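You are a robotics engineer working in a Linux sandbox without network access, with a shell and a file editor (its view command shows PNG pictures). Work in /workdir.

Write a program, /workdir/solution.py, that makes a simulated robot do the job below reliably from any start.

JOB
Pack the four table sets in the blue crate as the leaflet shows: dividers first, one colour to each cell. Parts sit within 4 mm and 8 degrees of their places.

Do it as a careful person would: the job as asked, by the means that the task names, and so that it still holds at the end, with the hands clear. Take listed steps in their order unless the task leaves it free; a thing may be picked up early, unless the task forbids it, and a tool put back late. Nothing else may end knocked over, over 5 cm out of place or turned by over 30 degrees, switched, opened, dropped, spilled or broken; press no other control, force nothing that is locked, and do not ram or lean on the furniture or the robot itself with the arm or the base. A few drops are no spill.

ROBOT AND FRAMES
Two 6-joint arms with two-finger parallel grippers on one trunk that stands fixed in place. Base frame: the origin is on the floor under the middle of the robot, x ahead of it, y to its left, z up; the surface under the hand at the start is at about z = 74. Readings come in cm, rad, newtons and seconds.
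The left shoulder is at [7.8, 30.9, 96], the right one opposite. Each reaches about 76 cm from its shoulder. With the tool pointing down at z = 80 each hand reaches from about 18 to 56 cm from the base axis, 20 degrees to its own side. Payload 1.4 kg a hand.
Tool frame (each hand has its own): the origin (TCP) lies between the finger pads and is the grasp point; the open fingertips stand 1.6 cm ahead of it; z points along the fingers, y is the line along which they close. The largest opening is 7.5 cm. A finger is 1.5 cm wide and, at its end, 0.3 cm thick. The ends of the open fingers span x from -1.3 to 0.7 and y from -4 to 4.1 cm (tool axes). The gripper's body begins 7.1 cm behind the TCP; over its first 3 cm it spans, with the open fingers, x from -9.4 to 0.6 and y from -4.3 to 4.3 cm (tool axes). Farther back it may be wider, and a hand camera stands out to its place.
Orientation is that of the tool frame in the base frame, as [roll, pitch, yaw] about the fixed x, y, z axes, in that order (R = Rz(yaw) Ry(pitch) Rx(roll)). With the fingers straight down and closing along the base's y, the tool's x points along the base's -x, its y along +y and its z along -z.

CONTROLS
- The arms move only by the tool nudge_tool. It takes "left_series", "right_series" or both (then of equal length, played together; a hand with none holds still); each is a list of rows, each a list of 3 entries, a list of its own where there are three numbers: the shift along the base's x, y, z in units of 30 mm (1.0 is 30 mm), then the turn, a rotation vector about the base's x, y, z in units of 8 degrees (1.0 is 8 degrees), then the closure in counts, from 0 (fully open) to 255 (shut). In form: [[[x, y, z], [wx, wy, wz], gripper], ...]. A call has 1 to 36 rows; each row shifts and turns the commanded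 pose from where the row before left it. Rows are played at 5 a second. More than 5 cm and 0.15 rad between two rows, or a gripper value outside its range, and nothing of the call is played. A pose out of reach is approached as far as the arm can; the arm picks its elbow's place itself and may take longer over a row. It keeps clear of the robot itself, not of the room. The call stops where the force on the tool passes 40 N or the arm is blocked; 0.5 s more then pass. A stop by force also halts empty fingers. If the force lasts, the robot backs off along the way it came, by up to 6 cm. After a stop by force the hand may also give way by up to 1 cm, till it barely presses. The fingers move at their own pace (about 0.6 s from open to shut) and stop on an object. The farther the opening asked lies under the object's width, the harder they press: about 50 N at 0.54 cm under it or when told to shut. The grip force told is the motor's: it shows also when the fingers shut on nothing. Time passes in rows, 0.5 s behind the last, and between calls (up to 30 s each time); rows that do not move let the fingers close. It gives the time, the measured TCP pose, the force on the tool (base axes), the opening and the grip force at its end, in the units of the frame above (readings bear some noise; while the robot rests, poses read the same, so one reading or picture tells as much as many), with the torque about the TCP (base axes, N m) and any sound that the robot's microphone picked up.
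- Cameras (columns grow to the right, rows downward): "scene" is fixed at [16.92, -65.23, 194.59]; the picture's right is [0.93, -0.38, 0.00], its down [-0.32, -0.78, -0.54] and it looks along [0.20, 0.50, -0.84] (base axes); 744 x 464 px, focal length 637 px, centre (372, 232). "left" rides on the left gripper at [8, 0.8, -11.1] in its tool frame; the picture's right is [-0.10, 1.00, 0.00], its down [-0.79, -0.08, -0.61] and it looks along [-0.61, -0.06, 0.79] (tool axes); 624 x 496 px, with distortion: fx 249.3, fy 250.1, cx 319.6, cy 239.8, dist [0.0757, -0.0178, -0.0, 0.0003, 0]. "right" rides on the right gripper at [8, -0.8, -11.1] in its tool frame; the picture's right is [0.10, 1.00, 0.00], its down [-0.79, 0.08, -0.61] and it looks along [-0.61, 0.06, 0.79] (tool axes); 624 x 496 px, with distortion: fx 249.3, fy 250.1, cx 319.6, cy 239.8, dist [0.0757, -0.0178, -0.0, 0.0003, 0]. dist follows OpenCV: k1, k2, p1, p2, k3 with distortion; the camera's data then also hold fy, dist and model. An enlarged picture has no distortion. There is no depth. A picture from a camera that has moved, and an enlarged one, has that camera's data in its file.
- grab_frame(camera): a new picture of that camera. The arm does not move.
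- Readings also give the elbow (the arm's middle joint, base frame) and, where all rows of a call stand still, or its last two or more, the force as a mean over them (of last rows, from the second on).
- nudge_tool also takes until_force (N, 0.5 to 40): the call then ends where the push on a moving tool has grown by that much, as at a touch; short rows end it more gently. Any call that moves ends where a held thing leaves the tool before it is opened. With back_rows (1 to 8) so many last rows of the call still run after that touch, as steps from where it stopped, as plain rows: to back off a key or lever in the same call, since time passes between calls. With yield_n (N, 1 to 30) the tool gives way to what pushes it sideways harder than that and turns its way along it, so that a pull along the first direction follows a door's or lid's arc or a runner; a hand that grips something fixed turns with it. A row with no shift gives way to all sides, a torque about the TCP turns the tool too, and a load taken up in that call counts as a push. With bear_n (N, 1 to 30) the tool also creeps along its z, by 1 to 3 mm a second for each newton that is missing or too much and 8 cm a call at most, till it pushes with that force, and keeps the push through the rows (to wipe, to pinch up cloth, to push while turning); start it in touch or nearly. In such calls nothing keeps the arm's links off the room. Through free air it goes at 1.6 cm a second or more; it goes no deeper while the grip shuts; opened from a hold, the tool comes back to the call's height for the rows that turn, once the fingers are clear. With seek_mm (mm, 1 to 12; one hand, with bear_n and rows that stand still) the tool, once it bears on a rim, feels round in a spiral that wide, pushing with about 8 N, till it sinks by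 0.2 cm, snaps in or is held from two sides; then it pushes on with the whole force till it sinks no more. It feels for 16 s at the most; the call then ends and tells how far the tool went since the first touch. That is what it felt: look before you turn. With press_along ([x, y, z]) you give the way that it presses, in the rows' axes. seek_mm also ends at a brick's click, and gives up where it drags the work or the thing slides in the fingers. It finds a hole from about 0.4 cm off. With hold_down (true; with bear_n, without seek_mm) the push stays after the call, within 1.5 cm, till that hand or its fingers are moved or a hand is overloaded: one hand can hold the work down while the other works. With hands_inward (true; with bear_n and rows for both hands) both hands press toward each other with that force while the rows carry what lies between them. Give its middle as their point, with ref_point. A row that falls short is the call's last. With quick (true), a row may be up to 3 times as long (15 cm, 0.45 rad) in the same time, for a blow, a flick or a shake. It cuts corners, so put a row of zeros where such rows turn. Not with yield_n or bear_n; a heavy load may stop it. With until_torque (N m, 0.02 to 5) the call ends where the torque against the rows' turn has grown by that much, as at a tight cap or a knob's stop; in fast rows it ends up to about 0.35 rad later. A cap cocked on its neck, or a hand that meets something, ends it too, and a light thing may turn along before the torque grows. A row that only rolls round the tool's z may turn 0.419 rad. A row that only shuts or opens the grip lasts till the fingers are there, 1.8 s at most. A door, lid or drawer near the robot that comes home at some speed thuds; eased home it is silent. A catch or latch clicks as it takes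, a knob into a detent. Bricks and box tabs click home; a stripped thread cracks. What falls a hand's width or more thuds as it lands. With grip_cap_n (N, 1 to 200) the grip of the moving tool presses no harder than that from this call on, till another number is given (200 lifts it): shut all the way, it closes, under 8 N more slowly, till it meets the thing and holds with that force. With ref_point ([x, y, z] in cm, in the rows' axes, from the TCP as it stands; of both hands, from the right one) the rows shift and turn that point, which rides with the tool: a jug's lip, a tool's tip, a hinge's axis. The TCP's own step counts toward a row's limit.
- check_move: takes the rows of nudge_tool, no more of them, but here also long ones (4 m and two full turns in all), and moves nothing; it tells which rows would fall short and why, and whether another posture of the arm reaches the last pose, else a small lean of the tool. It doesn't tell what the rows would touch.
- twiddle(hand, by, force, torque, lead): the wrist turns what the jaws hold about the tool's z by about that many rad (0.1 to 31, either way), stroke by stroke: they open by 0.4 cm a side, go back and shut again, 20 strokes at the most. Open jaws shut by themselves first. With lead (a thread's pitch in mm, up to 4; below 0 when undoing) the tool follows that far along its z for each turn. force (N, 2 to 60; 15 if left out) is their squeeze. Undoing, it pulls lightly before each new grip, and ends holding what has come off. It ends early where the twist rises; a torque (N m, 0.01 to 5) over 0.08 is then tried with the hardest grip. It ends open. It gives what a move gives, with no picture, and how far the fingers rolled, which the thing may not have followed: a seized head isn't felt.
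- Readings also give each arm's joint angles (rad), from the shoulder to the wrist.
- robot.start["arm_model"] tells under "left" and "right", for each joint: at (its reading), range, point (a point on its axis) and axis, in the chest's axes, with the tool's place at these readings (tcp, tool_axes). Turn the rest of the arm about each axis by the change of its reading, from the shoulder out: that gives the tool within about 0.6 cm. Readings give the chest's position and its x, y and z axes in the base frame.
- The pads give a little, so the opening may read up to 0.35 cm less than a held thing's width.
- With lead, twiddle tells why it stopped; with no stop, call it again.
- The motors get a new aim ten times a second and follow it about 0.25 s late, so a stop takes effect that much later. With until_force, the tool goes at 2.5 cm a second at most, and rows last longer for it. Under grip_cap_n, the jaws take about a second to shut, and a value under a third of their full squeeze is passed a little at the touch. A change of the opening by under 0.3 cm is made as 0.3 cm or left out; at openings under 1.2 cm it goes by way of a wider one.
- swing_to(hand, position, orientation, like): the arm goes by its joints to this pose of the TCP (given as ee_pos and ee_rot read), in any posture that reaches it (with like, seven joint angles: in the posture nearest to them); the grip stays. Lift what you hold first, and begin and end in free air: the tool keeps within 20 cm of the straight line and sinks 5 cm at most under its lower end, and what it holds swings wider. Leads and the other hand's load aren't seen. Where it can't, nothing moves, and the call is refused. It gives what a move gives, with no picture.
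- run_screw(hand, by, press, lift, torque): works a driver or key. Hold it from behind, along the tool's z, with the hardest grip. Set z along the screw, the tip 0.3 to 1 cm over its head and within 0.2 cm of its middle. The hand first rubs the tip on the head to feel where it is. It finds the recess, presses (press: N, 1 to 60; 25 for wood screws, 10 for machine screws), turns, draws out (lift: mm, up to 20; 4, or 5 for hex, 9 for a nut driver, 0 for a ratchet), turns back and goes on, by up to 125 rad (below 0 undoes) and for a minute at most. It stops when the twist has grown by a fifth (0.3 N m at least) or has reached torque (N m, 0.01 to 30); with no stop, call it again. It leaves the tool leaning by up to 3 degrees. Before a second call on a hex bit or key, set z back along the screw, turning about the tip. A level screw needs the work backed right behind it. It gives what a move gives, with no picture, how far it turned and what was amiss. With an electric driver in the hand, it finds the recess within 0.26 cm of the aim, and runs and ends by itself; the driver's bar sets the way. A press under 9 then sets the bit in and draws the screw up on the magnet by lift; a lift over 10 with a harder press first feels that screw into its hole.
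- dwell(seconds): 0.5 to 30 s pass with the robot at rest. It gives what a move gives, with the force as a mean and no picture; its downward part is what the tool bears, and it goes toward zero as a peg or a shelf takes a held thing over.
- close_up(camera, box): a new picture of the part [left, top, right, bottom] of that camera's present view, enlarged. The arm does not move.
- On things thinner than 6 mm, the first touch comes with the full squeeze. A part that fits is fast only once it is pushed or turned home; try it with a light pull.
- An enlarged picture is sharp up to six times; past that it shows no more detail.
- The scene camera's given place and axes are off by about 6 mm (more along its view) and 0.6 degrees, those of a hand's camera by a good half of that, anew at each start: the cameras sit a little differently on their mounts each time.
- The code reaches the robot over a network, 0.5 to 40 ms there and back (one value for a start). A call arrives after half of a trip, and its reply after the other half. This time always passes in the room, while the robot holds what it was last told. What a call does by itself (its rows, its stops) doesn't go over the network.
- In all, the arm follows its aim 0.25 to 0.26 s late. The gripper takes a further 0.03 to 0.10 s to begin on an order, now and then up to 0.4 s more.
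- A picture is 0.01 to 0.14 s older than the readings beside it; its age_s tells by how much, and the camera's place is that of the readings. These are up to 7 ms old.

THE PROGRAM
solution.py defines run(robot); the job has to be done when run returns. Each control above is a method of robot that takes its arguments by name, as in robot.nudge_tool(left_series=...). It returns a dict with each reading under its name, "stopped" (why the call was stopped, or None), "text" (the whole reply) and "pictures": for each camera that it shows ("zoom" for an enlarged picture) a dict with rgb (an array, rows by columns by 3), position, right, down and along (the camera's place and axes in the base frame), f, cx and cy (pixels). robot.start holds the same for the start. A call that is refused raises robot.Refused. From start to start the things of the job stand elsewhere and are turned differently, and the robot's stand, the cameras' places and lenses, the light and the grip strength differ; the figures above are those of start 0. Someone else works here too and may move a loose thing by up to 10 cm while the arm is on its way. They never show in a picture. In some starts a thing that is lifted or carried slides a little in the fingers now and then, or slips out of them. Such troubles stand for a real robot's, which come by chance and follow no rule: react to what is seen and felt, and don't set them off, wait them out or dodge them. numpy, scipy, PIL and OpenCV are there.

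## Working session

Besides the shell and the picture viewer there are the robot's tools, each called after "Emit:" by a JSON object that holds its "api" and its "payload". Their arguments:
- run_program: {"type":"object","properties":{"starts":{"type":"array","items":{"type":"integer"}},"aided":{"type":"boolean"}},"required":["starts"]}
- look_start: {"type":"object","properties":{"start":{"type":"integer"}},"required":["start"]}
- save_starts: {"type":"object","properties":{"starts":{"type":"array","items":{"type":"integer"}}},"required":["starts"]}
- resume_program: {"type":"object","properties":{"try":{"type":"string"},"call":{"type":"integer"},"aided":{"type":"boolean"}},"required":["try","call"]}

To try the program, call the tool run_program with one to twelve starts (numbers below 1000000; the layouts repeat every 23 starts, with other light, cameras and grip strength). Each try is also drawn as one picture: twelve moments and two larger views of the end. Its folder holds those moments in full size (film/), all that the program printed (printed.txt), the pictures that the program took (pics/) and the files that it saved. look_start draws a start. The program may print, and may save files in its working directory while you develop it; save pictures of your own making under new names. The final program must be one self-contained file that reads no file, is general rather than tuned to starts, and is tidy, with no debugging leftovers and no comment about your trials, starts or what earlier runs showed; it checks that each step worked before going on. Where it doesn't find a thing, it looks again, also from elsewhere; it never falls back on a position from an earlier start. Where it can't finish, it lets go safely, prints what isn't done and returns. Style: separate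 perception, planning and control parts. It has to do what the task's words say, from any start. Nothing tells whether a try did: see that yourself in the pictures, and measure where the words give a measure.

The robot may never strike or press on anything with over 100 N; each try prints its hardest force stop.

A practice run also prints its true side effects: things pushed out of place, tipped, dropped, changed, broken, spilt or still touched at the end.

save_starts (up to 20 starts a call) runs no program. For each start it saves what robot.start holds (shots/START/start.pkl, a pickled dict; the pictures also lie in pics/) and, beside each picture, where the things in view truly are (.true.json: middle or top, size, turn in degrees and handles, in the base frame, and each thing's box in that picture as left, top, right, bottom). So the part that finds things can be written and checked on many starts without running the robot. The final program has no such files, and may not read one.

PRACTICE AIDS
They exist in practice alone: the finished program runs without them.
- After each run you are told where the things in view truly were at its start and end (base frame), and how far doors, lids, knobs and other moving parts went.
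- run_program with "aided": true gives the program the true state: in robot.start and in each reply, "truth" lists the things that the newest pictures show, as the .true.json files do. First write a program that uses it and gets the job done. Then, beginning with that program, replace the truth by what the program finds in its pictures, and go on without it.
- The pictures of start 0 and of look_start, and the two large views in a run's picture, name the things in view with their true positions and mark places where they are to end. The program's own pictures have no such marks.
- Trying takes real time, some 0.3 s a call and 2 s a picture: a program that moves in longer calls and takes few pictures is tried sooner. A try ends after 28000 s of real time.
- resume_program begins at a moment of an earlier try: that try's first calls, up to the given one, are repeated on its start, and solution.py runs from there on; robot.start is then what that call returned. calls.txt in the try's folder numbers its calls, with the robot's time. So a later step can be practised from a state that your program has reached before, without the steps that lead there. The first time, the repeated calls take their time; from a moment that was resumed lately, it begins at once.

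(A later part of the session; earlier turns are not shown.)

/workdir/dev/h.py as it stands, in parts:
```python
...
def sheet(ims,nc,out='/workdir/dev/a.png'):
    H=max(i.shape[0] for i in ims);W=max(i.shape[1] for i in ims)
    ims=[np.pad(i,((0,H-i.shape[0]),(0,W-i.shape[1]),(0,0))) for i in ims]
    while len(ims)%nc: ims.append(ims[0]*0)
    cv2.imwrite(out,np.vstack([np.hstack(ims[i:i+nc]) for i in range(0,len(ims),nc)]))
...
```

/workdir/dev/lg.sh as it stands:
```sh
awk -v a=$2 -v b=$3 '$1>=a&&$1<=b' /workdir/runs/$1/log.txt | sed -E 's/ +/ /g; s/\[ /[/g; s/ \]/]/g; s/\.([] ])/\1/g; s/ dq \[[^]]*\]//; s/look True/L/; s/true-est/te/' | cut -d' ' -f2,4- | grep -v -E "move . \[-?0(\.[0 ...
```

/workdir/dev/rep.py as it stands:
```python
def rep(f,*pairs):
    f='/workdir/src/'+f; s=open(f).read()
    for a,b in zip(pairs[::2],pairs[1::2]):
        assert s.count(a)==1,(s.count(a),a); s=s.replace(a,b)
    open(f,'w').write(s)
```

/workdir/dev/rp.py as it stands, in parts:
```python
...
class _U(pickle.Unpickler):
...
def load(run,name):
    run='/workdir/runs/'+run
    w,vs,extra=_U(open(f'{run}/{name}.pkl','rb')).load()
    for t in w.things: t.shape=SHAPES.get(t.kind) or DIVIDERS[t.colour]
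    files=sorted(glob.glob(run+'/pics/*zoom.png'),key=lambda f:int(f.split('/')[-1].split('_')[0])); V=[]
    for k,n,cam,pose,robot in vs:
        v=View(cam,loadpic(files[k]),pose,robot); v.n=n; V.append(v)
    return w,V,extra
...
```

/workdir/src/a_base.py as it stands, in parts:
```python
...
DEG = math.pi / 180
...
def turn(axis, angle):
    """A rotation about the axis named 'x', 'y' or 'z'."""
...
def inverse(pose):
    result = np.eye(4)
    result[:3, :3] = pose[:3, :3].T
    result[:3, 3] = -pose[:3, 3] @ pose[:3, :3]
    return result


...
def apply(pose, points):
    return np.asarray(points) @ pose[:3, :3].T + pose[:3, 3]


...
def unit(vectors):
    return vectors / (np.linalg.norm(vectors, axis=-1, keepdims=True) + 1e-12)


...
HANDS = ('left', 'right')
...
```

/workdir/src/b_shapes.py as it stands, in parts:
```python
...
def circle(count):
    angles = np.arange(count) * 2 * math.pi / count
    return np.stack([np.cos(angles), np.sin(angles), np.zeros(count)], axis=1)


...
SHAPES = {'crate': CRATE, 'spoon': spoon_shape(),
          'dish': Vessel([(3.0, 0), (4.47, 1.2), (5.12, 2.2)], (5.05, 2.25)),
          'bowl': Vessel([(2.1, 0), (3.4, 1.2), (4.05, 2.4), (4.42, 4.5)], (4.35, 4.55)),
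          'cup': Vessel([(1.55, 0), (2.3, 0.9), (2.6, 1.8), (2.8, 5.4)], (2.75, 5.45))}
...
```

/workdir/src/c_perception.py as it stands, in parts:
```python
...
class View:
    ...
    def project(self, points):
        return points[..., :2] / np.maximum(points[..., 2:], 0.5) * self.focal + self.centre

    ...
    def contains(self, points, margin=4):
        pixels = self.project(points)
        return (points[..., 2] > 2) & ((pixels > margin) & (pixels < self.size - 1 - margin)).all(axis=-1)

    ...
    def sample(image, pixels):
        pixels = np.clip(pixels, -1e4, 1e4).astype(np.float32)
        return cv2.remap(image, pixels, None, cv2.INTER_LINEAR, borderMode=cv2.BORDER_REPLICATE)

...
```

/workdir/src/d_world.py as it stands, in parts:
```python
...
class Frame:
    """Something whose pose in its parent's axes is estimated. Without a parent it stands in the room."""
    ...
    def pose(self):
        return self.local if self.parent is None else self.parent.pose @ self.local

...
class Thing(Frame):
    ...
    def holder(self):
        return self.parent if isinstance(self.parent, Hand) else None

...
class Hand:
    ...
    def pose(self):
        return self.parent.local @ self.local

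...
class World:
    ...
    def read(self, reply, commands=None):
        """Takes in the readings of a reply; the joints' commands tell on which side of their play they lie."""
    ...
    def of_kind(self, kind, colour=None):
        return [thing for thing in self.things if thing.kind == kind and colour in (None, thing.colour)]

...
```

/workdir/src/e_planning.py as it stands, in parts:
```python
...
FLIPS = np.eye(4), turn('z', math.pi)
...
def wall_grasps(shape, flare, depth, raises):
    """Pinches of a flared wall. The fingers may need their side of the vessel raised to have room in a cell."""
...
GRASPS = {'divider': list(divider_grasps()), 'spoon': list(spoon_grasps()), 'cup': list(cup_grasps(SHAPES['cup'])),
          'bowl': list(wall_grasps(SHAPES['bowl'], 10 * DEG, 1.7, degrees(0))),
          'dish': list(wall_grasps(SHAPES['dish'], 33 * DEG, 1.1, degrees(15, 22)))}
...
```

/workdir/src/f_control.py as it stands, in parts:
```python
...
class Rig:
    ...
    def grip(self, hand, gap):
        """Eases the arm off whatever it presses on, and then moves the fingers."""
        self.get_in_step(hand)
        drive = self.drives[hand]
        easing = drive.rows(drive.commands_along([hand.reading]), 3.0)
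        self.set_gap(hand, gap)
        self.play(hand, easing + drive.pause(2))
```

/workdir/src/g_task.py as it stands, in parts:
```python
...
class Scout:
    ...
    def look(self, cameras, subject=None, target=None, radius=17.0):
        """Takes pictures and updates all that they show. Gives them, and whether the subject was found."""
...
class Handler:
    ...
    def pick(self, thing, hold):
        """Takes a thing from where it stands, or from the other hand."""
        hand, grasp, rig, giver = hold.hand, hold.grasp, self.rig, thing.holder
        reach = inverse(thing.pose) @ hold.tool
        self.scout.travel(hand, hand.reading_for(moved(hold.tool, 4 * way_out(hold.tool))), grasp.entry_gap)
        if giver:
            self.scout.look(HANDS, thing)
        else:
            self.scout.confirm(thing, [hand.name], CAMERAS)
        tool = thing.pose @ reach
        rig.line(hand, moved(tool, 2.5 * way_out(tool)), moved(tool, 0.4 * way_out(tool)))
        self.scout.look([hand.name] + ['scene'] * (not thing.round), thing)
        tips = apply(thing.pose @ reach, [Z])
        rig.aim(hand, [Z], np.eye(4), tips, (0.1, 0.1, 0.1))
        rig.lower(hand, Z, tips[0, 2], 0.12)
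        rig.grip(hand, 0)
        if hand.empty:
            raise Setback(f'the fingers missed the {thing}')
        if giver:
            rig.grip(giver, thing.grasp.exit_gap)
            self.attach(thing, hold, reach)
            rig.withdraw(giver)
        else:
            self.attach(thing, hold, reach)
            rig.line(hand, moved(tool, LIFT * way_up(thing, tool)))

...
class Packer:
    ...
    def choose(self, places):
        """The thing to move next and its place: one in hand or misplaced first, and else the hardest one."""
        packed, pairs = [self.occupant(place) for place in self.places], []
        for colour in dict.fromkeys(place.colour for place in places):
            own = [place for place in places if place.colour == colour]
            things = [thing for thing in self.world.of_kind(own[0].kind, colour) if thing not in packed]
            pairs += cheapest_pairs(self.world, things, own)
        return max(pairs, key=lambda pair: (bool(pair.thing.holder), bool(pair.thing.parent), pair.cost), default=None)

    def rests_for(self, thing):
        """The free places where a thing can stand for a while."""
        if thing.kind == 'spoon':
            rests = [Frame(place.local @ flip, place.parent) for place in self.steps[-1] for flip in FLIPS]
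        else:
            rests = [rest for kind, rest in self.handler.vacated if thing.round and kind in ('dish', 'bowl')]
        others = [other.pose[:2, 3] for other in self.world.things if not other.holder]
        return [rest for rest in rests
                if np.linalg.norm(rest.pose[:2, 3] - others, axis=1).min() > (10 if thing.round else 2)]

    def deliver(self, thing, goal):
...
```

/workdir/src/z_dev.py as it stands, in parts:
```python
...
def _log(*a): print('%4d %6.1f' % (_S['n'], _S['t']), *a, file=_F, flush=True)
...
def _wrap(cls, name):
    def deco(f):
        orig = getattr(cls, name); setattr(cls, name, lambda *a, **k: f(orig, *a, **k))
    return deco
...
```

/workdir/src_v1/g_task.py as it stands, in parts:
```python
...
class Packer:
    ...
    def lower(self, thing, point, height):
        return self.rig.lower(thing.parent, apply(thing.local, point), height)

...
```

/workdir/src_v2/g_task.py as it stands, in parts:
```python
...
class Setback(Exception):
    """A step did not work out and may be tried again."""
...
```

```bash
cd /workdir; cat > /tmp/e.py <<'EOF'
exec(open('/workdir/dev/rep.py').read())
rep('e_planning.py', "wall_grasps(SHAPES['bowl'], 10 * DEG", "wall_grasps(SHAPES['bowl'], 14 * DEG")
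rep('g_task.py', '''        """The thing to move next and its place: one in hand or misplaced first, and else the hardest one."""''',
 '''        """The thing to move next and its place: one in hand or misplaced first, and else the hardest new one."""''',
'''        return max(pairs, key=lambda pair: (bool(pair.thing.holder), bool(pair.thing.parent), pair.cost), default=None)
''', '''        return max(pairs, default=None,
                   key=lambda pair: (bool(pair.thing.holder), bool(pair.thing.parent), -pair.place.attempts, pair.cost))
''',
'''        if thing.kind == 'spoon':
            rests = [Frame(place.local @ flip, place.parent) for place in self.steps[-1] for flip in FLIPS]
        else:
            rests = [rest for kind, rest in self.handler.vacated if thing.round and kind in ('dish', 'bowl')]
        others = [other.pose[:2, 3] for other in self.world.things if not other.holder]
        return [rest for rest in rests
                if np.linalg.norm(rest.pose[:2, 3] - others, axis=1).min() > (10 if thing.round else 2)]
''', '''        def free(rests, others, distance):
            return [rest for rest in rests if all(np.linalg.norm((rest.pose - other.pose)[:2, 3]) > distance
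                                                  for other in others if not other.holder)]

        places = free([place for place in self.places if place.kind == thing.kind], self.world.of_kind(thing.kind), 4)
        if thing.kind == 'spoon':
            return [Frame(place.local @ flip, place.parent) for place in places for flip in FLIPS]
        spots = free([rest for kind, rest in self.handler.vacated if kind in ('dish', 'bowl')], self.world.things, 10)
        return {'divider': [], 'dish': spots}.get(thing.kind, spots + places)
''',
'''        rig.lower(hand, Z, tips[0, 2], 0.12)
        rig.grip(hand, 0)
''', '''        rig.lower(hand, Z, tips[0, 2], 0.12)
        if np.linalg.norm(apply(hand.pose, Z) - tips) > 0.7:
            raise Setback(f'the fingers were kept from the {thing}')
        rig.grip(hand, 0)
''')
EOF
python3 /tmp/e.py
cat > dev/x2.py <<'EOF'
_MAXSB = 3
@_wrap(Handler, 'set_vessel')
def _(o, p, t, seat):
    o(p, t, seat); _log('DIPPED', ((t.pose - seat.pose)[:3, 3] * 10).round(1)); p.scout.look(HANDS, t); _log('TOUCHED', ((t.pose - seat.pose)[:3, 3] * 10).round(1), 'tooly', t.holder.pose[:3, 1]); _S['rel'] = (p, t, seat.parent)
@_wrap(Rig, 'withdraw')
def _(o, rig, h):
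    if _S.get('rel'):
        p, t, goal = _S.pop('rel'); p.scout.look(HANDS, t); _log('OPENED', ((t.pose - goal.pose)[:3, 3] * 10).round(1))
    o(rig, h)
EOF
cat dev/ev.sh; sh dev/build.sh dev/x2.py
```

```text
for r in "$@"; do echo "== $r"; grep -E "PICK|PLACED|SETBACK|FOUND|TEXT|FINAL|Error" /workdir/runs/$r/log.txt | sed -E 's/ +/ /g; s/\[ /[/g; s/ \]/]/g; s/\.([] ])/\1/g; s/true-est/te/; s/(FOUND [0-9]+).*MISSING/\1/; s/(PICK [a-z0-9]+ .)[a-z]+ cost ([0-9.]+) \[[^]]*\]/\1 c\2/; s/ (off|tilt|lean|elbow|misfit) / \1/g' | cut -d' ' -f2,4- | cut -c1-230 | awk '/PICK/{printf "%s | ",$0; next}{print}'; done
2186 solution.py
```

Emit:
{"api": "run_program", "payload": {"starts": [2,4], "aided": true}}

```text
start 2: the program ran to its end; ended at 1480 s after 900 calls; force stops 0; side effects: sets base is still touched; picture: runs/019_start2/film.png
truly, at the start (base frame, cm): blue crate middle [51.2, 6.9, 76.3], turned -90.0 degrees; yellow divider middle [60.9, -25.5, 76.5], turned -91.0 degrees; red divider middle [64.2, -25.5, 76.5], turned -91.0 degrees; white side dish middle [39.7, 44.2, 75.6], turned -90.0 degrees; white soup bowl middle [39.0, -15.8, 76.7], turned -91.0 degrees; white tasting cup middle [62.5, 48.5, 77.2], turned -90.0 degrees; white soup spoon middle [37.3, -38.0, 80.7], turned -91.0 degrees; green side dish middle [39.7, 30.7, 75.6], turned -90.0 degrees; green soup bowl middle [38.9, -27.6, 76.7], turned -91.0 degrees; green tasting cup middle [62.5, 40.7, 77.2], turned -90.0 degrees; green soup spoon middle [42.9, -38.1, 80.7], turned -91.0 degrees; white side dish middle [52.2, 44.2, 75.6], turned -90.0 degrees; white soup bowl middle [51.1, -27.7, 76.7], turned -91.0 degrees; white tasting cup middle [62.5, 25.1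, 77.2], turned -90.0 degrees; white soup spoon middle [48.5, -38.1, 80.7], turned -91.0 degrees; green side dish middle [52.1, 28.1, 75.6], turned 179.0 degrees
truly, at the end (base frame, cm): blue crate middle [51.2, 6.9, 76.3], turned -90.0 degrees; yellow divider middle [51.2, 6.9, 76.5], turned -90.0 degrees; red divider middle [51.2, 6.9, 76.5], turned 180.0 degrees; white side dish middle [44.8, 13.5, 75.6], turned -149.0 degrees; white soup bowl middle [57.6, 0.9, 77.2], turned -89.0 degrees; white tasting cup middle [57.6, 0.3, 78.5], turned -121.0 degrees; white soup spoon middle [40.0, 18.2, 80.7], turned 42.0 degrees; green side dish middle [57.9, 13.5, 75.6], turned -53.0 degrees; green soup bowl middle [44.8, 0.5, 77.2], turned -80.0 degrees; green tasting cup middle [57.6, 13.5, 78.5], turned -120.0 degrees; white side dish middle [57.8, 0.3, 75.6], turned -60.0 degrees; white tasting cup middle [44.8, 13.7, 78.5], turned 179.0 degrees; white soup spoon middle [42.5, -11.7, 75.4], turned 93.0 degrees; green side dish middle [44.7, 0.5, 75.6], turned -148.0 degrees; green soup bowl middle [57.6, 13.4, 77.2], turned 6.0 degrees; green tasting cup middle [44.7, 0.7, 78.5], turned -107.0 degrees
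Setback: the fingers missed the green bowl.
Setback: the green spoon is not where it was.
Setback: the white spoon is not where it was.
on.py", line 2089, in <lambda>
    orig = getattr(cls, name); setattr(cls, name, lambda *a, **k: f(orig, *a, **k))
                                                                  ~^^^^^^^^^^^^^^^
  File "solution.py", line 2150, in _
    if _S['sb'] > _MAXSB: raise RuntimeError('too many setbacks')
                          ^^^^^^^^^^^^^^^^^^^^^^^^^^^^^^^^^^^^^^^
RuntimeError: too many setbacks

real 2288 s cpu 118

start 4: the program ran to its end; ended at 1044 s after 710 calls; force stops 0; side effects: none; picture: runs/019_start4/film.png
truly, at the start (base frame, cm): blue crate middle [48.9, 22.3, 76.3], turned -90.0 degrees; yellow divider middle [62.0, -9.1, 76.5], turned -89.0 degrees; red divider middle [65.3, -9.1, 76.5], turned -89.0 degrees; white side dish middle [39.7, 59.2, 75.6], turned -90.0 degrees; white soup bowl middle [39.8, -0.1, 76.7], turned -89.0 degrees; white tasting cup middle [62.5, 63.5, 77.2], turned -90.0 degrees; white soup spoon middle [38.8, -22.5, 80.7], turned -89.0 degrees; green side dish middle [39.7, 45.7, 75.6], turned -90.0 degrees; green soup bowl middle [40.1, -11.9, 76.7], turned -89.0 degrees; green tasting cup middle [62.5, 55.7, 77.2], turned -90.0 degrees; green soup spoon middle [44.4, -22.3, 80.7], turned -89.0 degrees; white side dish middle [52.2, 59.2, 75.6], turned -90.0 degrees; white soup bowl middle [52.3, -11.7, 76.7], turned -89.0 degrees; white tasting cup middle [62.5, 40.1, 77.2], turned -90.0 degrees; white soup spoon middle [50.0, -22.2, 80.7], turned -89.0 degrees; green side dish middle [52.2, 45.7, 75.6], turned -90.0 degrees
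truly, at the end (base frame, cm): blue crate middle [48.9, 22.3, 76.3], turned -90.0 degrees; yellow divider middle [48.9, 22.3, 76.5], turned -90.0 degrees; red divider middle [48.9, 22.2, 76.5], turned 0.0 degrees; white side dish middle [55.4, 15.7, 75.6], turned -89.0 degrees; white soup bowl middle [55.3, 15.9, 77.2], turned -64.0 degrees; white tasting cup middle [42.5, 28.7, 78.5], turned -105.0 degrees; white soup spoon middle [37.6, -22.7, 80.7], turned -91.0 degrees; green side dish middle [42.4, 16.0, 75.6], turned -76.0 degrees; green soup bowl middle [55.9, 28.3, 77.2], turned -109.0 degrees; green tasting cup middle [55.5, 28.7, 78.5], turned 123.0 degrees; green soup spoon middle [43.2, -22.8, 80.7], turned -91.0 degrees; white side dish middle [42.3, 29.0, 75.6], turned -75.0 degrees; white soup bowl middle [42.6, 28.9, 77.2], turned -72.0 degrees; white tasting cup middle [55.6, 15.7, 78.5], turned -165.0 degrees; white soup spoon middle [48.8, -23.0, 80.7], turned -91.0 degrees; green side dish middle [55.4, 28.7, 75.6], turned -90.0 degrees
Setback: nudge_tool was refused: row 1 steps farther than a row can; nothing moved.
                                                    ~^^^^^^^^^^^^^^^
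  File "solution.py", line 2157, in _
    if sum(q.attempts for q in p.places) > 4 + _MAXSB + sum(q.attempts > 0 for q in p.places): raise RuntimeError('too many redos')
                                                                                               ^^^^^^^^^^^^^^^^^^^^^^^^^^^^^^^^^^^^
RuntimeError: too many redos

real 1656 s cpu 86
```

```bash
cd /workdir; ls runs | tail -2; sh dev/ev.sh 019_start2 019_start4 | cut -c1-170
```

```text
019_start2
019_start4
== 019_start2
36 FOUND 17 {('spoon', 'green'): 1, ('spoon', 'white'): 1}
44 FOUND 19 {}
45 PICK ydiv10 r c3.2 off-2.7 tilt35 lean-9 elbow0.91 | 83 PLACED ydiv10 [0.4 -0.7 0] tilt0.1 misfit0.21 te [-0.5 -0.3 -0] tilt0/0
84 PICK rdiv15 r c5.4 off-5.5 tilt22 lean-13 elbow0.79 | 140 PLACED rdiv15 [0.2 -0 -0] tilt0.0 misfit0.05 te [-0.2 0 0] tilt0/0
141 PICK wdis0 l c0.4 off-0.5 tilt38 lean-33 elbow1.16 | 168 PLACED wdis0 [1.1 -0.9 -0.3] tilt0.3 misfit0.34 te [0.2 -0.4 0.6] tilt0/0
169 PICK gdis4 l c0.3 off-0.5 tilt33 lean-33 elbow1.66 | 192 PLACED gdis4 [2.3 2.1 -0.2] tilt0.3 misfit0.77 te [0.1 -0.9 0.6] tilt0/0
192 PICK gdis2 l c0.2 off-0.5 tilt33 lean-33 elbow1.28 | 216 PLACED gdis2 [-1 0.1 -0.3] tilt0.1 misfit0.25 te [-0.3 -0.3 0.7] tilt0/0
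216 PICK wdis1 l c0.2 off0.5 tilt33 lean33 elbow1.61 | 241 PLACED wdis1 [-0.9 1.7 -0.3] tilt0.1 misfit0.48 te [0.7 -0.4 0.6] tilt0/0
242 PICK gbow5 r c0.0 off-0.7 tilt15 lean-14 elbow1.29 | 266 PLACED gbow5 [-1 0.3 -0] tilt0.6 misfit0.24 
267 PICK gbow5 l c0.0 off0.7 tilt15 lean14 elbow1.55 | 276 SETBACK the fingers missed the green bowl
280 PICK gbow5 l c0.0 off-0.7 tilt15 lean-13 elbow1.94 | 307 PLACED gbow5 [-1.9 1.1 0.5] tilt0.5 misfit0.58 
308 PICK wbow11 r c0.0 off0.7 tilt15 lean14 elbow2.45 | 334 PLACED wbow11 [1.1 0.6 0.9] tilt0.1 misfit0.37 te [0.2 -0.9 -1] tilt0/0
335 PICK wbow9 r c0.0 off-0.7 tilt15 lean-14 elbow1.28 | 361 PLACED wbow9 [0.7 0.9 0.6] tilt0.5 misfit0.34 te [0.2 0.2 -0.8] tilt0/0
361 PICK gbow6 r c0.0 off-0.7 tilt15 lean-14 elbow2.34 | 387 PLACED gbow6 [-2.8 1.6 0.2] tilt0.2 misfit0.82 te [-0.4 0.2 -0.3] tilt0/0
387 PICK gbow6 r c0.0 off0.7 tilt15 lean14 elbow1.45 | 412 PLACED gbow6 [2.5 -0.2 0.5] tilt0.2 misfit0.65 te [0.2 -0 -0.7] tilt0/0
413 PICK wcup8 l c0.7 off-0.3 tilt44 lean-0 elbow1.10 | 438 PLACED wcup8 [5.1 0.6 1.3] tilt0.4 misfit1.27 te [-0.6 -0.9 -0.9] tilt0/0
439 PICK wcup8 r c1.8 off-0.4 tilt35 lean0 elbow1.04 | 465 PLACED wcup8 [-0.8 -0.4 1.6] tilt0.3 misfit0.47 te [0.2 -0.8 -1.2] tilt0/0
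466 PICK gcup12 l c0.5 off-0.4 tilt35 lean0 elbow1.15 | 492 PLACED gcup12 [-6.1 0.1 -0] tilt0.5 misfit1.50 
493 PICK gcup12 r c1.3 off-0.5 tilt12 lean-1 elbow1.15 | 516 PLACED gcup12 [-2.5 1.3 -0] tilt1.5 misfit0.53 
517 PICK wcup3 l c0.4 off-0.4 tilt35 lean0 elbow1.17 | 543 PLACED wcup3 [0.4 1.7 1.4] tilt1.5 misfit0.68 te [0.6 0.9 -1] tilt0/1
543 PICK gcup7 l c0.4 off-0.4 tilt35 lean1 elbow1.09 | 567 PLACED gcup7 [1.4 -3.1 -0.4] tilt1.0 misfit0.94 te [-2.6 2.5 0.7] tilt0/1
567 PICK gcup7 l c1.4 off-0.4 tilt35 lean-0 elbow1.20 | 595 PLACED gcup7 [-1.3 1.3 1.2] tilt0.6 misfit0.56 te [0.8 0.2 -0.9] tilt0/1
596 PICK gspo17 r c1.5 off-0.8 tilt20 lean-0 elbow1.33 | 617 TEXT None ['heard: thud']
622 SETBACK the green spoon is not where it was
632 FOUND 18 {('spoon', 'green'): 1}
639 FOUND 18 {('spoon', 'green'): 1}
647 FOUND 18 {('spoon', 'green'): 1}
655 FOUND 18 {('spoon', 'green'): 1}
656 PICK wspo13 r c0.1 off0.3 tilt10 lean3 elbow1.48 | 709 SETBACK the white spoon is not where it was
719 FOUND 17 {('spoon', 'green'): 1, ('spoon', 'white'): 1}
726 FOUND 17 {('spoon', 'green'): 1, ('spoon', 'white'): 1}
733 FOUND 17 {('spoon', 'green'): 1, ('spoon', 'white'): 1}
741 FOUND 17 {('spoon', 'green'): 1, ('spoon', 'white'): 1}
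748 FOUND 17 {('spoon', 'green'): 1, ('spoon', 'white'): 1}
749 PICK wspo16 r c0.0 off0.4 tilt35 lean-4 elbow2.08 | 777 PLACED wspo16 [1.7 -0.4 0] tilt1.3 misfit0.60 te [0.4 0 0.1] tilt1/1
785 FOUND 17 {('spoon', 'green'): 1, ('spoon', 'white'): 1}
793 FOUND 17 {('spoon', 'green'): 1, ('spoon', 'white'): 1}
801 FOUND 17 {('spoon', 'green'): 1, ('spoon', 'white'): 1}
809 FOUND 17 {('spoon', 'green'): 1, ('spoon', 'white'): 1}
816 FOUND 17 {('spoon', 'green'): 1, ('spoon', 'white'): 1}
817 PICK gspo14 r c0.1 off0.3 tilt5 lean4 elbow1.74 | 848 PLACED gspo14 [3.2 7.1 -17.3] tilt16.7 misfit5.91 te [-0.1 8.2 -6] tilt63/17
856 FOUND 17 {('spoon', 'green'): 1, ('spoon', 'white'): 1}
864 FOUND 17 {('spoon', 'green'): 1, ('spoon', 'white'): 1}
872 FOUND 17 {('spoon', 'green'): 1, ('spoon', 'white'): 1}
880 FOUND 17 {('spoon', 'green'): 1, ('spoon', 'white'): 1}
887 FOUND 17 {('spoon', 'green'): 1, ('spoon', 'white'): 1}
888 PICK gspo14 l c0.0 off0.3 tilt20 lean17 elbow1.30 | 900 SETBACK the fingers were kept from the green spoon
_S['focus'] t; _log('PICK', _nm(t), hold.hand.name, 'cost %.1f' % hold.cost, t.pose[:3, 3], 'off %.1f tilt%.0f lean%.0f elbow%.2f' % (hold.grasp.holding[0, 3], 180 - tilt
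too setbacks
== 019_start4
36 FOUND 16 {('divider', 'red'): 1, ('bowl', 'white'): 1, ('spoon', 'green'): 1}
43 FOUND 18 {('spoon', 'green'): 1}
51 FOUND 18 {('spoon', 'green'): 1}
60 FOUND 18 {('spoon', 'green'): 1}
67 FOUND 18 {('spoon', 'green'): 1}
75 FOUND 18 {('spoon', 'green'): 1}
82 FOUND 18 {('spoon', 'green'): 1}
82 PICK ydiv8 r c7.4 off-4.9 tilt45 lean-10 elbow0.66 | 99 PICK ydiv8 l c2.1 off-10.7 tilt8 lean19 elbow1.83 | 142 PLACED ydiv8 [0.3 -0.2 0.1] tilt0.0 misfit0.09 te [-0.3
143 PICK rdiv15 r c9.3 off-10.4 tilt35 lean-18 elbow0.69 | 161 PICK rdiv15 l c0.8 off-5.5 tilt22 lean20 elbow1.91 | 200 PLACED rdiv15 [0.2 -0.4 0.1] tilt0.0 misfit0.11 te
200 PICK wdis5 l c0.7 off0.5 tilt33 lean34 elbow1.96 | 224 PLACED wdis5 [-1.2 1.9 0.1] tilt0.4 misfit0.55 te [-0 0.4 0.3] tilt0/1
224 PICK wdis2 l c0.2 off-0.5 tilt33 lean-33 elbow1.14 | 247 PLACED wdis2 [0 -1.6 0.6] tilt0.5 misfit0.42 te [-0.7 0.3 -0.2] tilt0/0
247 PICK gdis0 l c0.2 off-0.5 tilt33 lean-33 elbow1.40 | 271 PLACED gdis0 [0.6 -0.9 -0] tilt0.2 misfit0.27 te [-0.4 0.1 0.4] tilt0/0
271 PICK gdis4 l c0.2 off-0.5 tilt33 lean-32 elbow1.65 | 295 PLACED gdis4 [-0.9 2 -1.3] tilt1.2 misfit0.68 te [0.6 0.5 1.7] tilt0/1
295 PICK wbow1 l c0.0 off-0.3 tilt35 lean-14 elbow1.06 | 320 PLACED wbow1 [3.5 1.5 0.6] tilt0.3 misfit0.99 te [0.2 -0.4 -0.7] tilt0/0
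320 PICK wbow1 l c0.0 off0.7 tilt15 lean14 elbow1.67 | 345 PLACED wbow1 [1.8 1.2 0.5] tilt0.1 misfit0.55 te [-0 0 -0.6] tilt0/0
345 PICK wbow16 l c0.0 off-0.7 tilt15 lean-14 elbow1.66 | 372 PLACED wbow16 [-0.6 0.9 0.9] tilt0.3 misfit0.38 te [-0.1 -0.3 -1] tilt0/0
372 PICK gbow3 l c0.0 off-0.7 tilt15 lean-14 elbow1.15 | 397 PLACED gbow3 [-3.1 1.8 0.5] tilt0.6 misfit0.94 te [-0.6 0.2 -0.6] tilt0/1
397 PICK gbow3 l c0.0 off-0.7 tilt15 lean-14 elbow1.46 | 422 PLACED gbow3 [-3.5 1.1 0.1] tilt0.5 misfit0.95 te [-1.2 -0 -0.2] tilt0/0
422 PICK gbow3 l c0.0 off-0.7 tilt15 lean-14 elbow1.46 | 446 PLACED gbow3 [-2 3.7 0.4] tilt0.8 misfit1.13 te [-0.7 0.3 -0.5] tilt0/1
447 PICK gbow3 l c0.0 off0.7 tilt15 lean14 elbow1.43 | 473 PLACED gbow3 [0.4 0.8 -0.1] tilt0.8 misfit0.15 te [-0.1 -1.3 -0] tilt0/1
474 PICK gbow13 l c0.0 off-0.7 tilt15 lean-14 elbow1.22 | 498 PLACED gbow13 [-3.3 3.3 -0.3] tilt0.7 misfit1.18 
498 PICK gbow13 l c0.0 off-0.7 tilt15 lean-14 elbow2.15 | 522 PLACED gbow13 [0 1.1 -0.3] tilt0.9 misfit0.36 
523 PICK wcup7 l c1.2 off0.1 tilt55 lean-0 elbow1.07 | 548 PLACED wcup7 [0.2 3.7 0.8] tilt0.2 misfit1.00 te [2.9 1.3 0.3] tilt0/0
549 PICK wcup7 l c0.0 off-0.5 tilt12 lean-0 elbow1.42 | 574 PLACED wcup7 [1.2 -0.5 1.2] tilt0.3 misfit0.42 te [-0.4 -0.3 -0.8] tilt0/0
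574 PICK gcup11 l c1.0 off-0.3 tilt44 lean0 elbow0.98 | 605 PLACED gcup11 [-4.4 -0.4 0.8] tilt1.4 misfit1.00 te [1.1 -1 -0.4] tilt0/1
605 PICK gcup11 l c1.2 off-0.5 tilt24 lean1 elbow1.29 | 628 PLACED gcup11 [-0.7 -0.6 1.9] tilt2.1 misfit0.51 te [1 -0 -1.5] tilt0/2
629 PICK gcup9 l c1.5 off-0.4 tilt35 lean-0 elbow0.94 | 654 PLACED gcup9 [-2.8 -1.9 -0.2] tilt1.3 misfit0.69 
654 PICK wcup6 l c0.4 off-0.4 tilt35 lean0 elbow1.21 | 681 PLACED wcup6 [0.3 -2.4 2.2] tilt0.7 misfit0.75 te [0 -0.2 -1.8] tilt0/1
681 PICK wcup6 l c0.7 off-0.5 tilt24 lean-0 elbow1.17 | 681 SETBACK nudge_tool was refused: row 1 steps farther than a row can; nothing moved
684 PICK wcup6 l c0.7 off-0.5 tilt24 lean-0 elbow1.17 | 709 PLACED wcup6 [2 -1 1.8] tilt0.2 misfit0.72 te [0.2 -0.3 -1.4] tilt0/0
if for q in p.places) > 4 + _MAXSB + sum(q.attempts > 0 for q in p.places): raise RuntimeError('too many redos')
too redos
```

```bash
cd /workdir; for r in 019_start2 019_start4; do grep -E "DIPPED|TOUCHED|OPENED|PLACED" runs/$r/log.txt | sed -E 's/ +/ /g; s/\[ /[/g; s/ \]/]/g; s/true-est.*//; s/misfit.*//' | cut -d' ' -f2,4- | awk '/PLACED/{print;next}{$1="";$2=substr($2,1,1);printf "%s ",$0}' | grep -v div; done
```

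```text
 D [0.6 -0.7 0.1]  T [0.8 0.1 0.4] tooly [-0.64 0.69 -0.33]  O [0.8 -0.6 2.7] 168 PLACED wdis0 [1.1 -0.9 -0.3] tilt 0.3 
 D [0.2 0.8 -0.7]  T [0.2 0.9 -0.9] tooly [-0.66 0.68 -0.31]  O [2.1 2. -0.1] 192 PLACED gdis4 [2.3 2.1 -0.2] tilt 0.3 
 D [-1.4 2. -2.7]  T [-1.9 1.2 -2.4] tooly [-0.65 0.7 -0.3]  O [0.3 0.2 -0.3] 216 PLACED gdis2 [-1. 0.1 -0.3] tilt 0.1 
 D [-1. 0.5 -1.4]  T [-1. 1.3 -1.4] tooly [0.7 0.65 0.3]  O [-0.9 1.6 -0.2] 241 PLACED wdis1 [-0.9 1.7 -0.3] tilt 0.1 
 D [-1.8 -0.4 -0.9]  T [-0.8 -0.5 -0.9] tooly [-0.7 -0.66 -0.27]  O [-0.5 0.5 0.] 266 PLACED gbow5 [-1. 0.3 -0.] tilt 0.6 
 D [-0.5 0.5 0.5]  T [-0.3 0.7 0.3] tooly [-0.67 0.67 -0.33]  O [-1.8 1.1 0.5] 307 PLACED gbow5 [-1.9 1.1 0.5] tilt 0.5 
 D [0.7 1. 1.5]  T [0.7 0.8 1.5] tooly [0.84 0.47 0.26]  O [1.1 0.5 0.6] 334 PLACED wbow11 [1.1 0.6 0.9] tilt 0.1 
 D [0.1 1.4 0.3]  T [1. 0.7 0.7] tooly [-0.85 -0.46 -0.26]  O [1.1 0.8 0.4] 361 PLACED wbow9 [0.7 0.9 0.6] tilt 0.5 
 D [0.6 0. -0.3]  T [0.7 0.3 -0.4] tooly [-0.82 0.51 -0.25]  O [-3.5 1.7 -0.2] 387 PLACED gbow6 [-2.8 1.6 0.2] tilt 0.2 
 D [0.4 0.3 -0.4]  T [0.7 -0. 0.4] tooly [0.01 0.96 0.29]  O [2.5 -0. 0.5] 412 PLACED gbow6 [2.5 -0.2 0.5] tilt 0.2 
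 D [-1.4 -0.2 -0.3]  T [-1.3 0.6 0.3] tooly [0. 1. 0.02]  O [0. -0. 0.] 438 PLACED wcup8 [5.1 0.6 1.3] tilt 0.4 
 D [-1.9 0.7 1.3]  T [-1. -0. 2.2] tooly [-0.48 0.87 0.01]  O [-0.7 -0.4 1.4] 465 PLACED wcup8 [-0.8 -0.4 1.6] tilt 0.3 
 D [0.5 0.3 -2.2]  T [-0.5 -0.5 -1.9] tooly [0.28 0.96 -0.]  O [-4.6 0.1 -0.1] 492 PLACED gcup12 [-6.1 0.1 -0.] tilt 0.5 
 D [1.2 1.5 -0.5]  T [1.4 1.6 -0.5] tooly [0.28 0.96 0.04]  O [-1.7 1.3 0.] 516 PLACED gcup12 [-2.5 1.3 -0.] tilt 1.5 
 D [0.2 1.2 2.]  T [0.1 1.1 2.] tooly [1. -0.01 -0.]  O [0.5 1.5 1.3] 543 PLACED wcup3 [0.4 1.7 1.4] tilt 1.5 
 D [-1.6 -0.3 0.7]  T [-2.5 0.4 1.5] tooly [0.51 0.86 0.02]  O [2.5 -3. -0.3] 567 PLACED gcup7 [1.4 -3.1 -0.4] tilt 1.0 
 D [0.2 0.2 0.5]  T [-0.1 0.8 1.2] tooly [0.5 0.86 0.03]  O [-1.3 1.3 0.7] 595 PLACED gcup7 [-1.3 1.3 1.2] tilt 0.6 
777 PLACED wspo16 [1.7 -0.4 0.] tilt 1.3 
848 PLACED gspo14 [3.2 7.1 -17.3] tilt 16.7 
 D [-0.9 0.2 -0.3]  T [-1.4 1.4 -0.1] tooly [0.68 0.67 0.31]  O [1. 1.6 1.7] 224 PLACED wdis5 [-1.2 1.9 0.1] tilt 0.4 
 D [-0.8 -0.7 0.]  T [-0.8 -0.1 0.5] tooly [-0.67 0.68 -0.29]  O [-0.6 -0.6 2.8] 247 PLACED wdis2 [0. -1.6 0.6] tilt 0.5 
 D [-0.1 0.8 -1.]  T [-1.6 -0.7 -1.9] tooly [-0.66 0.68 -0.31]  O [0.6 -1.1 0.] 271 PLACED gdis0 [0.6 -0.9 -0.] tilt 0.2 
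 D [-1.4 0.6 -1.2]  T [-1.5 1.8 -1.4] tooly [-0.67 0.69 -0.28]  O [0.2 1.4 1.1] 295 PLACED gdis4 [-0.9 2. -1.3] tilt 1.2 
 D [2.8 2.3 0.6]  T [3.1 1.8 1.1] tooly [-0.24 0.94 -0.25]  O [3.4 1.4 0.5] 320 PLACED wbow1 [3.5 1.5 0.6] tilt 0.3 
 D [1.9 -0.3 0.9]  T [1.7 0.1 1.3] tooly [-0.25 0.93 0.26]  O [1.7 1.3 0.3] 345 PLACED wbow1 [1.8 1.2 0.5] tilt 0.1 
 D [-1.3 0.7 1.2]  T [-1.4 1. 1.5] tooly [-0.49 0.84 -0.25]  O [-0.9 0.8 0.7] 372 PLACED wbow16 [-0.6 0.9 0.9] tilt 0.3 
 D [-1.8 -0.6 -1.1]  T [-1.8 -0.1 -0.9] tooly [-0.48 0.84 -0.24]  O [-3.6 1.9 0.4] 397 PLACED gbow3 [-3.1 1.8 0.5] tilt 0.6 
 D [-1.9 0.4 -1.2]  T [-1.7 0.2 -1.1] tooly [-0.68 0.69 -0.25]  O [-2.8 1.4 -0.1] 422 PLACED gbow3 [-3.5 1.1 0.1] tilt 0.5 
 D [0.3 1.8 -0.9]  T [-0. 2.6 -0.9] tooly [-0.68 0.69 -0.25]  O [-2. 3.8 0.3] 446 PLACED gbow3 [-2. 3.7 0.4] tilt 0.8 
 D [-0.4 0.1 0.1]  T [-0.3 0.1 0.] tooly [0.96 0.02 0.27]  O [0.8 0.5 -0.1] 473 PLACED gbow3 [0.4 0.8 -0.1] tilt 0.8 
 D [-0.3 1.7 -0.7]  T [-0.5 2.2 -0.6] tooly [-0.69 0.69 -0.23]  O [-3.4 3.1 -0.3] 498 PLACED gbow13 [-3.3 3.3 -0.3] tilt 0.7 
 D [0.3 1.1 0.1]  T [0. 0.6 0.1] tooly [-0.68 0.69 -0.23]  O [-0.1 1.2 -0.2] 522 PLACED gbow13 [0. 1.1 -0.3] tilt 0.9 
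 D [-0.2 4.5 2.1]  T [-0.2 4.4 2.2] tooly [-0.01 1. 0.01]  O [0. 0. -0.] 548 PLACED wcup7 [0.2 3.7 0.8] tilt 0.2 
 D [0.6 -0.7 1.2]  T [1.5 -0.6 1.9] tooly [-0.49 0.87 -0.01]  O [1.2 -0.1 1.] 574 PLACED wcup7 [1.2 -0.5 1.2] tilt 0.3 
 D [1.1 1.6 -0.2]  T [4. -5.9 -13.8] tooly [0.51 0.86 -0.]  O [-3.2 1.2 0.] 605 PLACED gcup11 [-4.4 -0.4 0.8] tilt 1.4 
 D [-0.6 0. 0.]  T [7.1 -8.7 -4.3] tooly [0.48 0.87 0.08]  O [7.3 -6.4 -4.2] 628 PLACED gcup11 [-0.7 -0.6 1.9] tilt 2.1 
 D [-0.2 0.3 -0.9]  T [-0.4 -0.8 -0.4] tooly [-0.71 0.71 0.02]  O [-1.9 -0.8 0.] 654 PLACED gcup9 [-2.8 -1.9 -0.2] tilt 1.3 
 D [0.6 -1.5 2.2]  T [0.5 -2. 2.5] tooly [0.87 0.49 -0.]  O [0.7 -2.5 2.] 681 PLACED wcup6 [0.3 -2.4 2.2] tilt 0.7 
 D [1.6 -1.6 2.1]  T [1.1 -1.9 2.2] tooly [0.86 0.5 0.01]  O [1.8 -1.7 1.6] 709 PLACED wcup6 [2. -1. 1.8] tilt 0.2 
```

```bash
cd /workdir; cat dev/rp.py; cat dev/t12.py; cat dev/t14.py; sh dev/lg.sh 019_start2 372 387 170
```

```text
exec(open('/workdir/dev/h.py').read())
class _U(pickle.Unpickler):
    def find_class(s,m,n):
        return globals()[n] if n in globals() and not m.startswith(('numpy','scipy','coll')) else super().find_class(m,n)
def load(run,name):
    run='/workdir/runs/'+run
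    w,vs,extra=_U(open(f'{run}/{name}.pkl','rb')).load()
    for t in w.things: t.shape=SHAPES.get(t.kind) or DIVIDERS[t.colour]
    files=sorted(glob.glob(run+'/pics/*zoom.png'),key=lambda f:int(f.split('/')[-1].split('_')[0])); V=[]
    for k,n,cam,pose,robot in vs:
        v=View(cam,loadpic(files[k]),pose,robot); v.n=n; V.append(v)
    return w,V,extra
def overlay(w,view,k=1,gain=1.3,extra=[]):
    it=[]
    for t,P,c in [(t,t.pose,(255,0,255)) for t in w.things]+[(t,P,(0,255,255)) for t,P in extra]:
        pose=inverse(view.pose)@P
        o=visible_outline(view,t,pose,w.blockers(view,t,pose)); it.append((apply(pose,o.points),c,''))
    im=draw(view,it,k,gain); cv2.putText(im,str(getattr(view,'n','')),(5,20),0,.7,(0,255,255),2); return im
exec(open('/workdir/dev/rp.py').read())
def marks(w,v,t,k=float(os.environ.get("K",1.5)),pad=25):
    v.pose=w.cameras[v.camera].pose; pose=inverse(v.pose)@t.pose
    P,N,L=visible_outline(v,t,pose,w.blockers(v,t,pose)); seen,ac=apply(pose,P),N@pose[:2,:3].T
    if len(P)<3: return np.zeros((10,10,3),np.uint8)
    sc=v.focal/(seen[:,2]*np.linalg.norm(ac,axis=1)); off=np.arange(-12,12.1,.5)
    ev,ex=edge_profiles(v,t.colour,v.project(seen),unit(ac),L,sc,off)
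    ok=(ev*(abs(off)<2.5*np.hypot(.5,.025*sc)[:,None]+.5)).max(1)>.23
    im=draw(v,[(seen[ok],(0,255,0),''),(seen[~ok],(255,0,255),'')],k)
    u=v.project(seen)*k; a=np.maximum(u.min(0)-pad,0).astype(int); b=(u.max(0)+pad).astype(int)
    return im[a[1]:b[1],a[0]:b[0]]
def redo(run,n):
    w,V,(f,T)=load(run,'w%03d'%n); p=Scout.__new__(Scout); p.world=w
    p.rig=type('R',(),{'picture':lambda s,c,*a:[v for v in V if v.camera==c][0]})()
    p.look([v.camera for v in V],f); return w,V,f,T
if __name__=='__main__':
    ims=[]
    for a in sys.argv[2:]:
        run,n,cams=a.split(':'); w,V,f,T=redo(run,int(n))
        ims+=[marks(w,v,f) for v in V if v.camera[0] in cams]
    sheet(ims,int(sys.argv[1]))
exec(open('/workdir/dev/rp.py').read())
ims=[]
for a in sys.argv[2:]:
    run,n,cams,kind=a.split(':'); w,V,(f,T)=load(run,'w%03d'%int(n))
    for v in V:
        if v.camera[0] not in cams: continue
        t=f if kind=='' else min(w.of_kind(kind,'green'),key=lambda t:np.linalg.norm(v.project(apply(inverse(v.pose),t.middle))-v.size/2))
        u=v.project(apply(inverse(v.pose)@t.pose,t.shape.corners)); c=(u.min(0)+u.max(0))/2; r=(u.max(0)-u.min(0)).max()/2*1.15
        k=340/(2*r); M=np.array([[k,0,170-k*c[0]],[0,k,170-k*c[1]]])
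        ims.append(cv2.warpAffine(np.clip(v.rgb[:,:,::-1]*1.2,0,255).astype(np.uint8),M,(340,340),flags=cv2.INTER_CUBIC))
sheet(ims,int(sys.argv[1]))
372 L r:114/135,60/64 | d [0 0.5 -3.9 0.6 1.3 0.2] te [-2.7 -0.2 3.8] tilt 2/1 
373 move r [-0.29 -0.07 -5.29] miss [-1.4 1.1 -1.4] F [1 0 2] 0.42
375 L l:84/95,0/0 r:88/97,62/65 | d [-0.3 0.2 0 0.3 0 -0.1] te [-3.4 0.2 4.3] tilt 2/1 
379 move r [-0.15 -0.17 -0.65] miss [0.4 0.9 1.2] F [-1 -2 1] 0.42
379 DIPPED [0.6 0 -0.3]
381 L l:86/93,0/0 r:83/92,59/65 | d [0.2 0.1 -0.1 0.2 -0.2 0] te [-3.9 -0.4 4.3] tilt 2/1 
381 TOUCHED [0.7 0.3 -0.4] tooly [-0.82 0.51 -0.25]
382 grip 1.5 -> 1.51 0.1
384 L l:89/93,0/0 r:76/85,61/70 | d [-0.4 3.9 -0.2 0.1 0.2 -0] te [0.2 0.1 0.1] tilt 0/0 
384 OPENED [-3.5 1.7 -0.2]
385 move r [-1.08 0.6 4.86] miss [-0.1 -0.3 -0.3] F [-1 -2 -4] 1.51
387 L l:94/101,57/58 r:110/118,69/82 | d [0.3 -0.7 0.4 -0.2 -0.1 -0] te [-0.4 0.2 -0.3] tilt 0/0 
387 PLACED gbow6 [-2.8 1.6 0.2] tilt 0.2 misfit 0.82 te [-0.4 0.2 -0.3] tilt 0/0
387 PICK gbow6 right cost 0.0 [44.82 -0.2 74.93] off 0.7 tilt 15 lean 14 elbow 1.45
```

```bash
cd /workdir; cat dev/h.py | head -40; K=1.6 python3 dev/t12.py 2 019_start2:381:r 019_start2:387:r 019_start2:328:r 019_start2:486:l
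```

```text
import sys,glob,json,pickle,time,os
os.environ['OMP_NUM_THREADS']='1';os.environ['OPENBLAS_NUM_THREADS']='1'
for _f in sorted(glob.glob('/workdir/src/[a-y]_*.py')): exec(compile(open(_f).read(),_f,'exec'))
np.set_printoptions(precision=2,suppress=True,linewidth=170)
def undist(p):
    p=dict(p)
    if p.get('dist') is not None:
        K=np.array([[p['f'],0,p['cx']],[0,p['fy'],p['cy']],[0,0,1]]);K2=K.copy();K2[1,1]=p['f']
        p['rgb']=cv2.undistort(np.ascontiguousarray(p['rgb']),K,np.array(p['dist']),None,K2)
    return p
def loadpic(f):
    j=json.load(open(f[:-3]+'json')); j['rgb']=cv2.imread(f)[:,:,::-1]; return undist(j)
def draw(view,items,k=2,gain=1.3):
    im=cv2.resize(np.clip(view.rgb[:,:,::-1]*gain,0,255).astype(np.uint8),None,fx=k,fy=k,interpolation=cv2.INTER_CUBIC)
    for pts,col,txt in items:
        u=(view.project(pts)+.5)*k-.5
        for p in u: cv2.circle(im,(int(p[0]*16),int(p[1]*16)),14,col,-1,cv2.LINE_AA,4)
        if txt and len(u): cv2.putText(im,txt,tuple(u.mean(0).astype(int)),0,.45,(0,255,255),1)
    return im
def overlay(w,view,k=2,txt={},gain=1.3):
    it=[]
    for t in w.things:
        pose=inverse(w.cameras[view.camera].pose)@t.pose
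        o=visible_outline(view,t,pose,w.blockers(view.camera,t,pose)); it.append((apply(pose,o.points),(255,0,255),txt.get(t,'')))
    return draw(view,it,k,gain)
def sheet(ims,nc,out='/workdir/dev/a.png'):
    H=max(i.shape[0] for i in ims);W=max(i.shape[1] for i in ims)
    ims=[np.pad(i,((0,H-i.shape[0]),(0,W-i.shape[1]),(0,0))) for i in ims]
    while len(ims)%nc: ims.append(ims[0]*0)
    cv2.imwrite(out,np.vstack([np.hstack(ims[i:i+nc]) for i in range(0,len(ims),nc)]))
def truth_pose(t):
    kind=t['name'].split()[-1]; col=t['name'].split()[0]
    T=shift(t['centre'][0],t['centre'][1],t['foot_top_z'][0])@turn('z',(t['yaw']+(0 if kind=='divider' else 90))*DEG)
    if kind=='spoon': T=T@shift(-.35)
    return kind,col,T
```

View /workdir/dev/a.png

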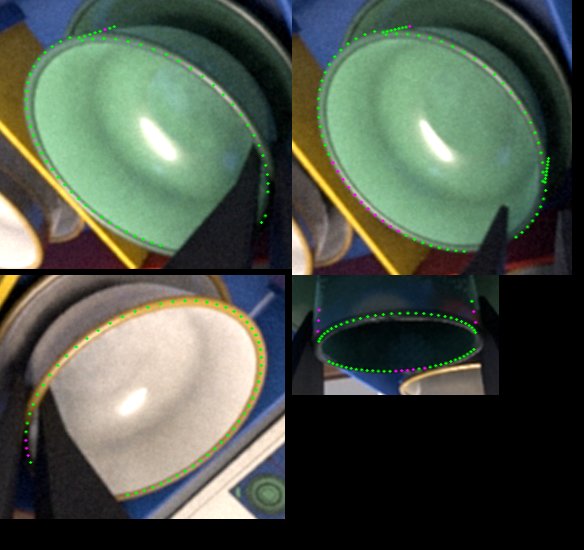

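```bash
cd /workdir; cat > dev/t17.py <<'EOF'
exec(open('/workdir/dev/rp.py').read())
import random; random.seed(int(sys.argv[1]))
ims=[]
fs=[f for r in sys.argv[2:] for f in glob.glob(f'runs/{r}/w*.pkl')]; random.shuffle(fs)
for f in fs:
    if len(ims)>=32: break
    w0=_U(open(f,'rb')).load(); t=w0[2][0]
    if t is None or not t.round or t.colour!='green' or t not in w0[0].things: continue
    w,V,(t,T)=load(f.split('/')[1],f.split('/')[2][:-4])
    for v in V[-1:] if random.random()<.5 else V[:1]:
        pose=inverse(v.pose)@t.pose; eye=inverse(pose)[:3,3]; s=t.shape
        a0=math.atan2(eye[1],eye[0]); rad=apply(turn('z',a0),circle(240)); P=s.rim_radius*rad+s.rim_z*Z
        N=unit(np.cross(P-eye,np.cross(Z,rad))); off=np.linspace(-.8,.8,65)
        if not v.contains(apply(pose,P)).any(): continue
        im=v.sample(v.rgb,v.project(apply(pose,P[None]+off[:,None,None]*N[None])))
        im=np.clip(im[:,:,::-1]*1.4,0,255).astype(np.uint8).copy(); im[[26,38],:6]=(255,0,255)
        im=np.pad(im,((14,2),(0,4),(0,0)))
        cv2.putText(im,'%s %s %s %.1fpx/mm el%.0f'%(t.kind,'H' if t.holder else '',v.camera[0],v.focal/pose[2,3]/10,math.asin(unit(eye-s.rim_z*Z)[2])/DEG),(0,11),0,.4,(0,255,255),1); ims.append(im)
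sheet(ims,4)
EOF
python3 dev/t17.py 1 019_start2 019_start4 018_start13
```

```text
(no output)
```

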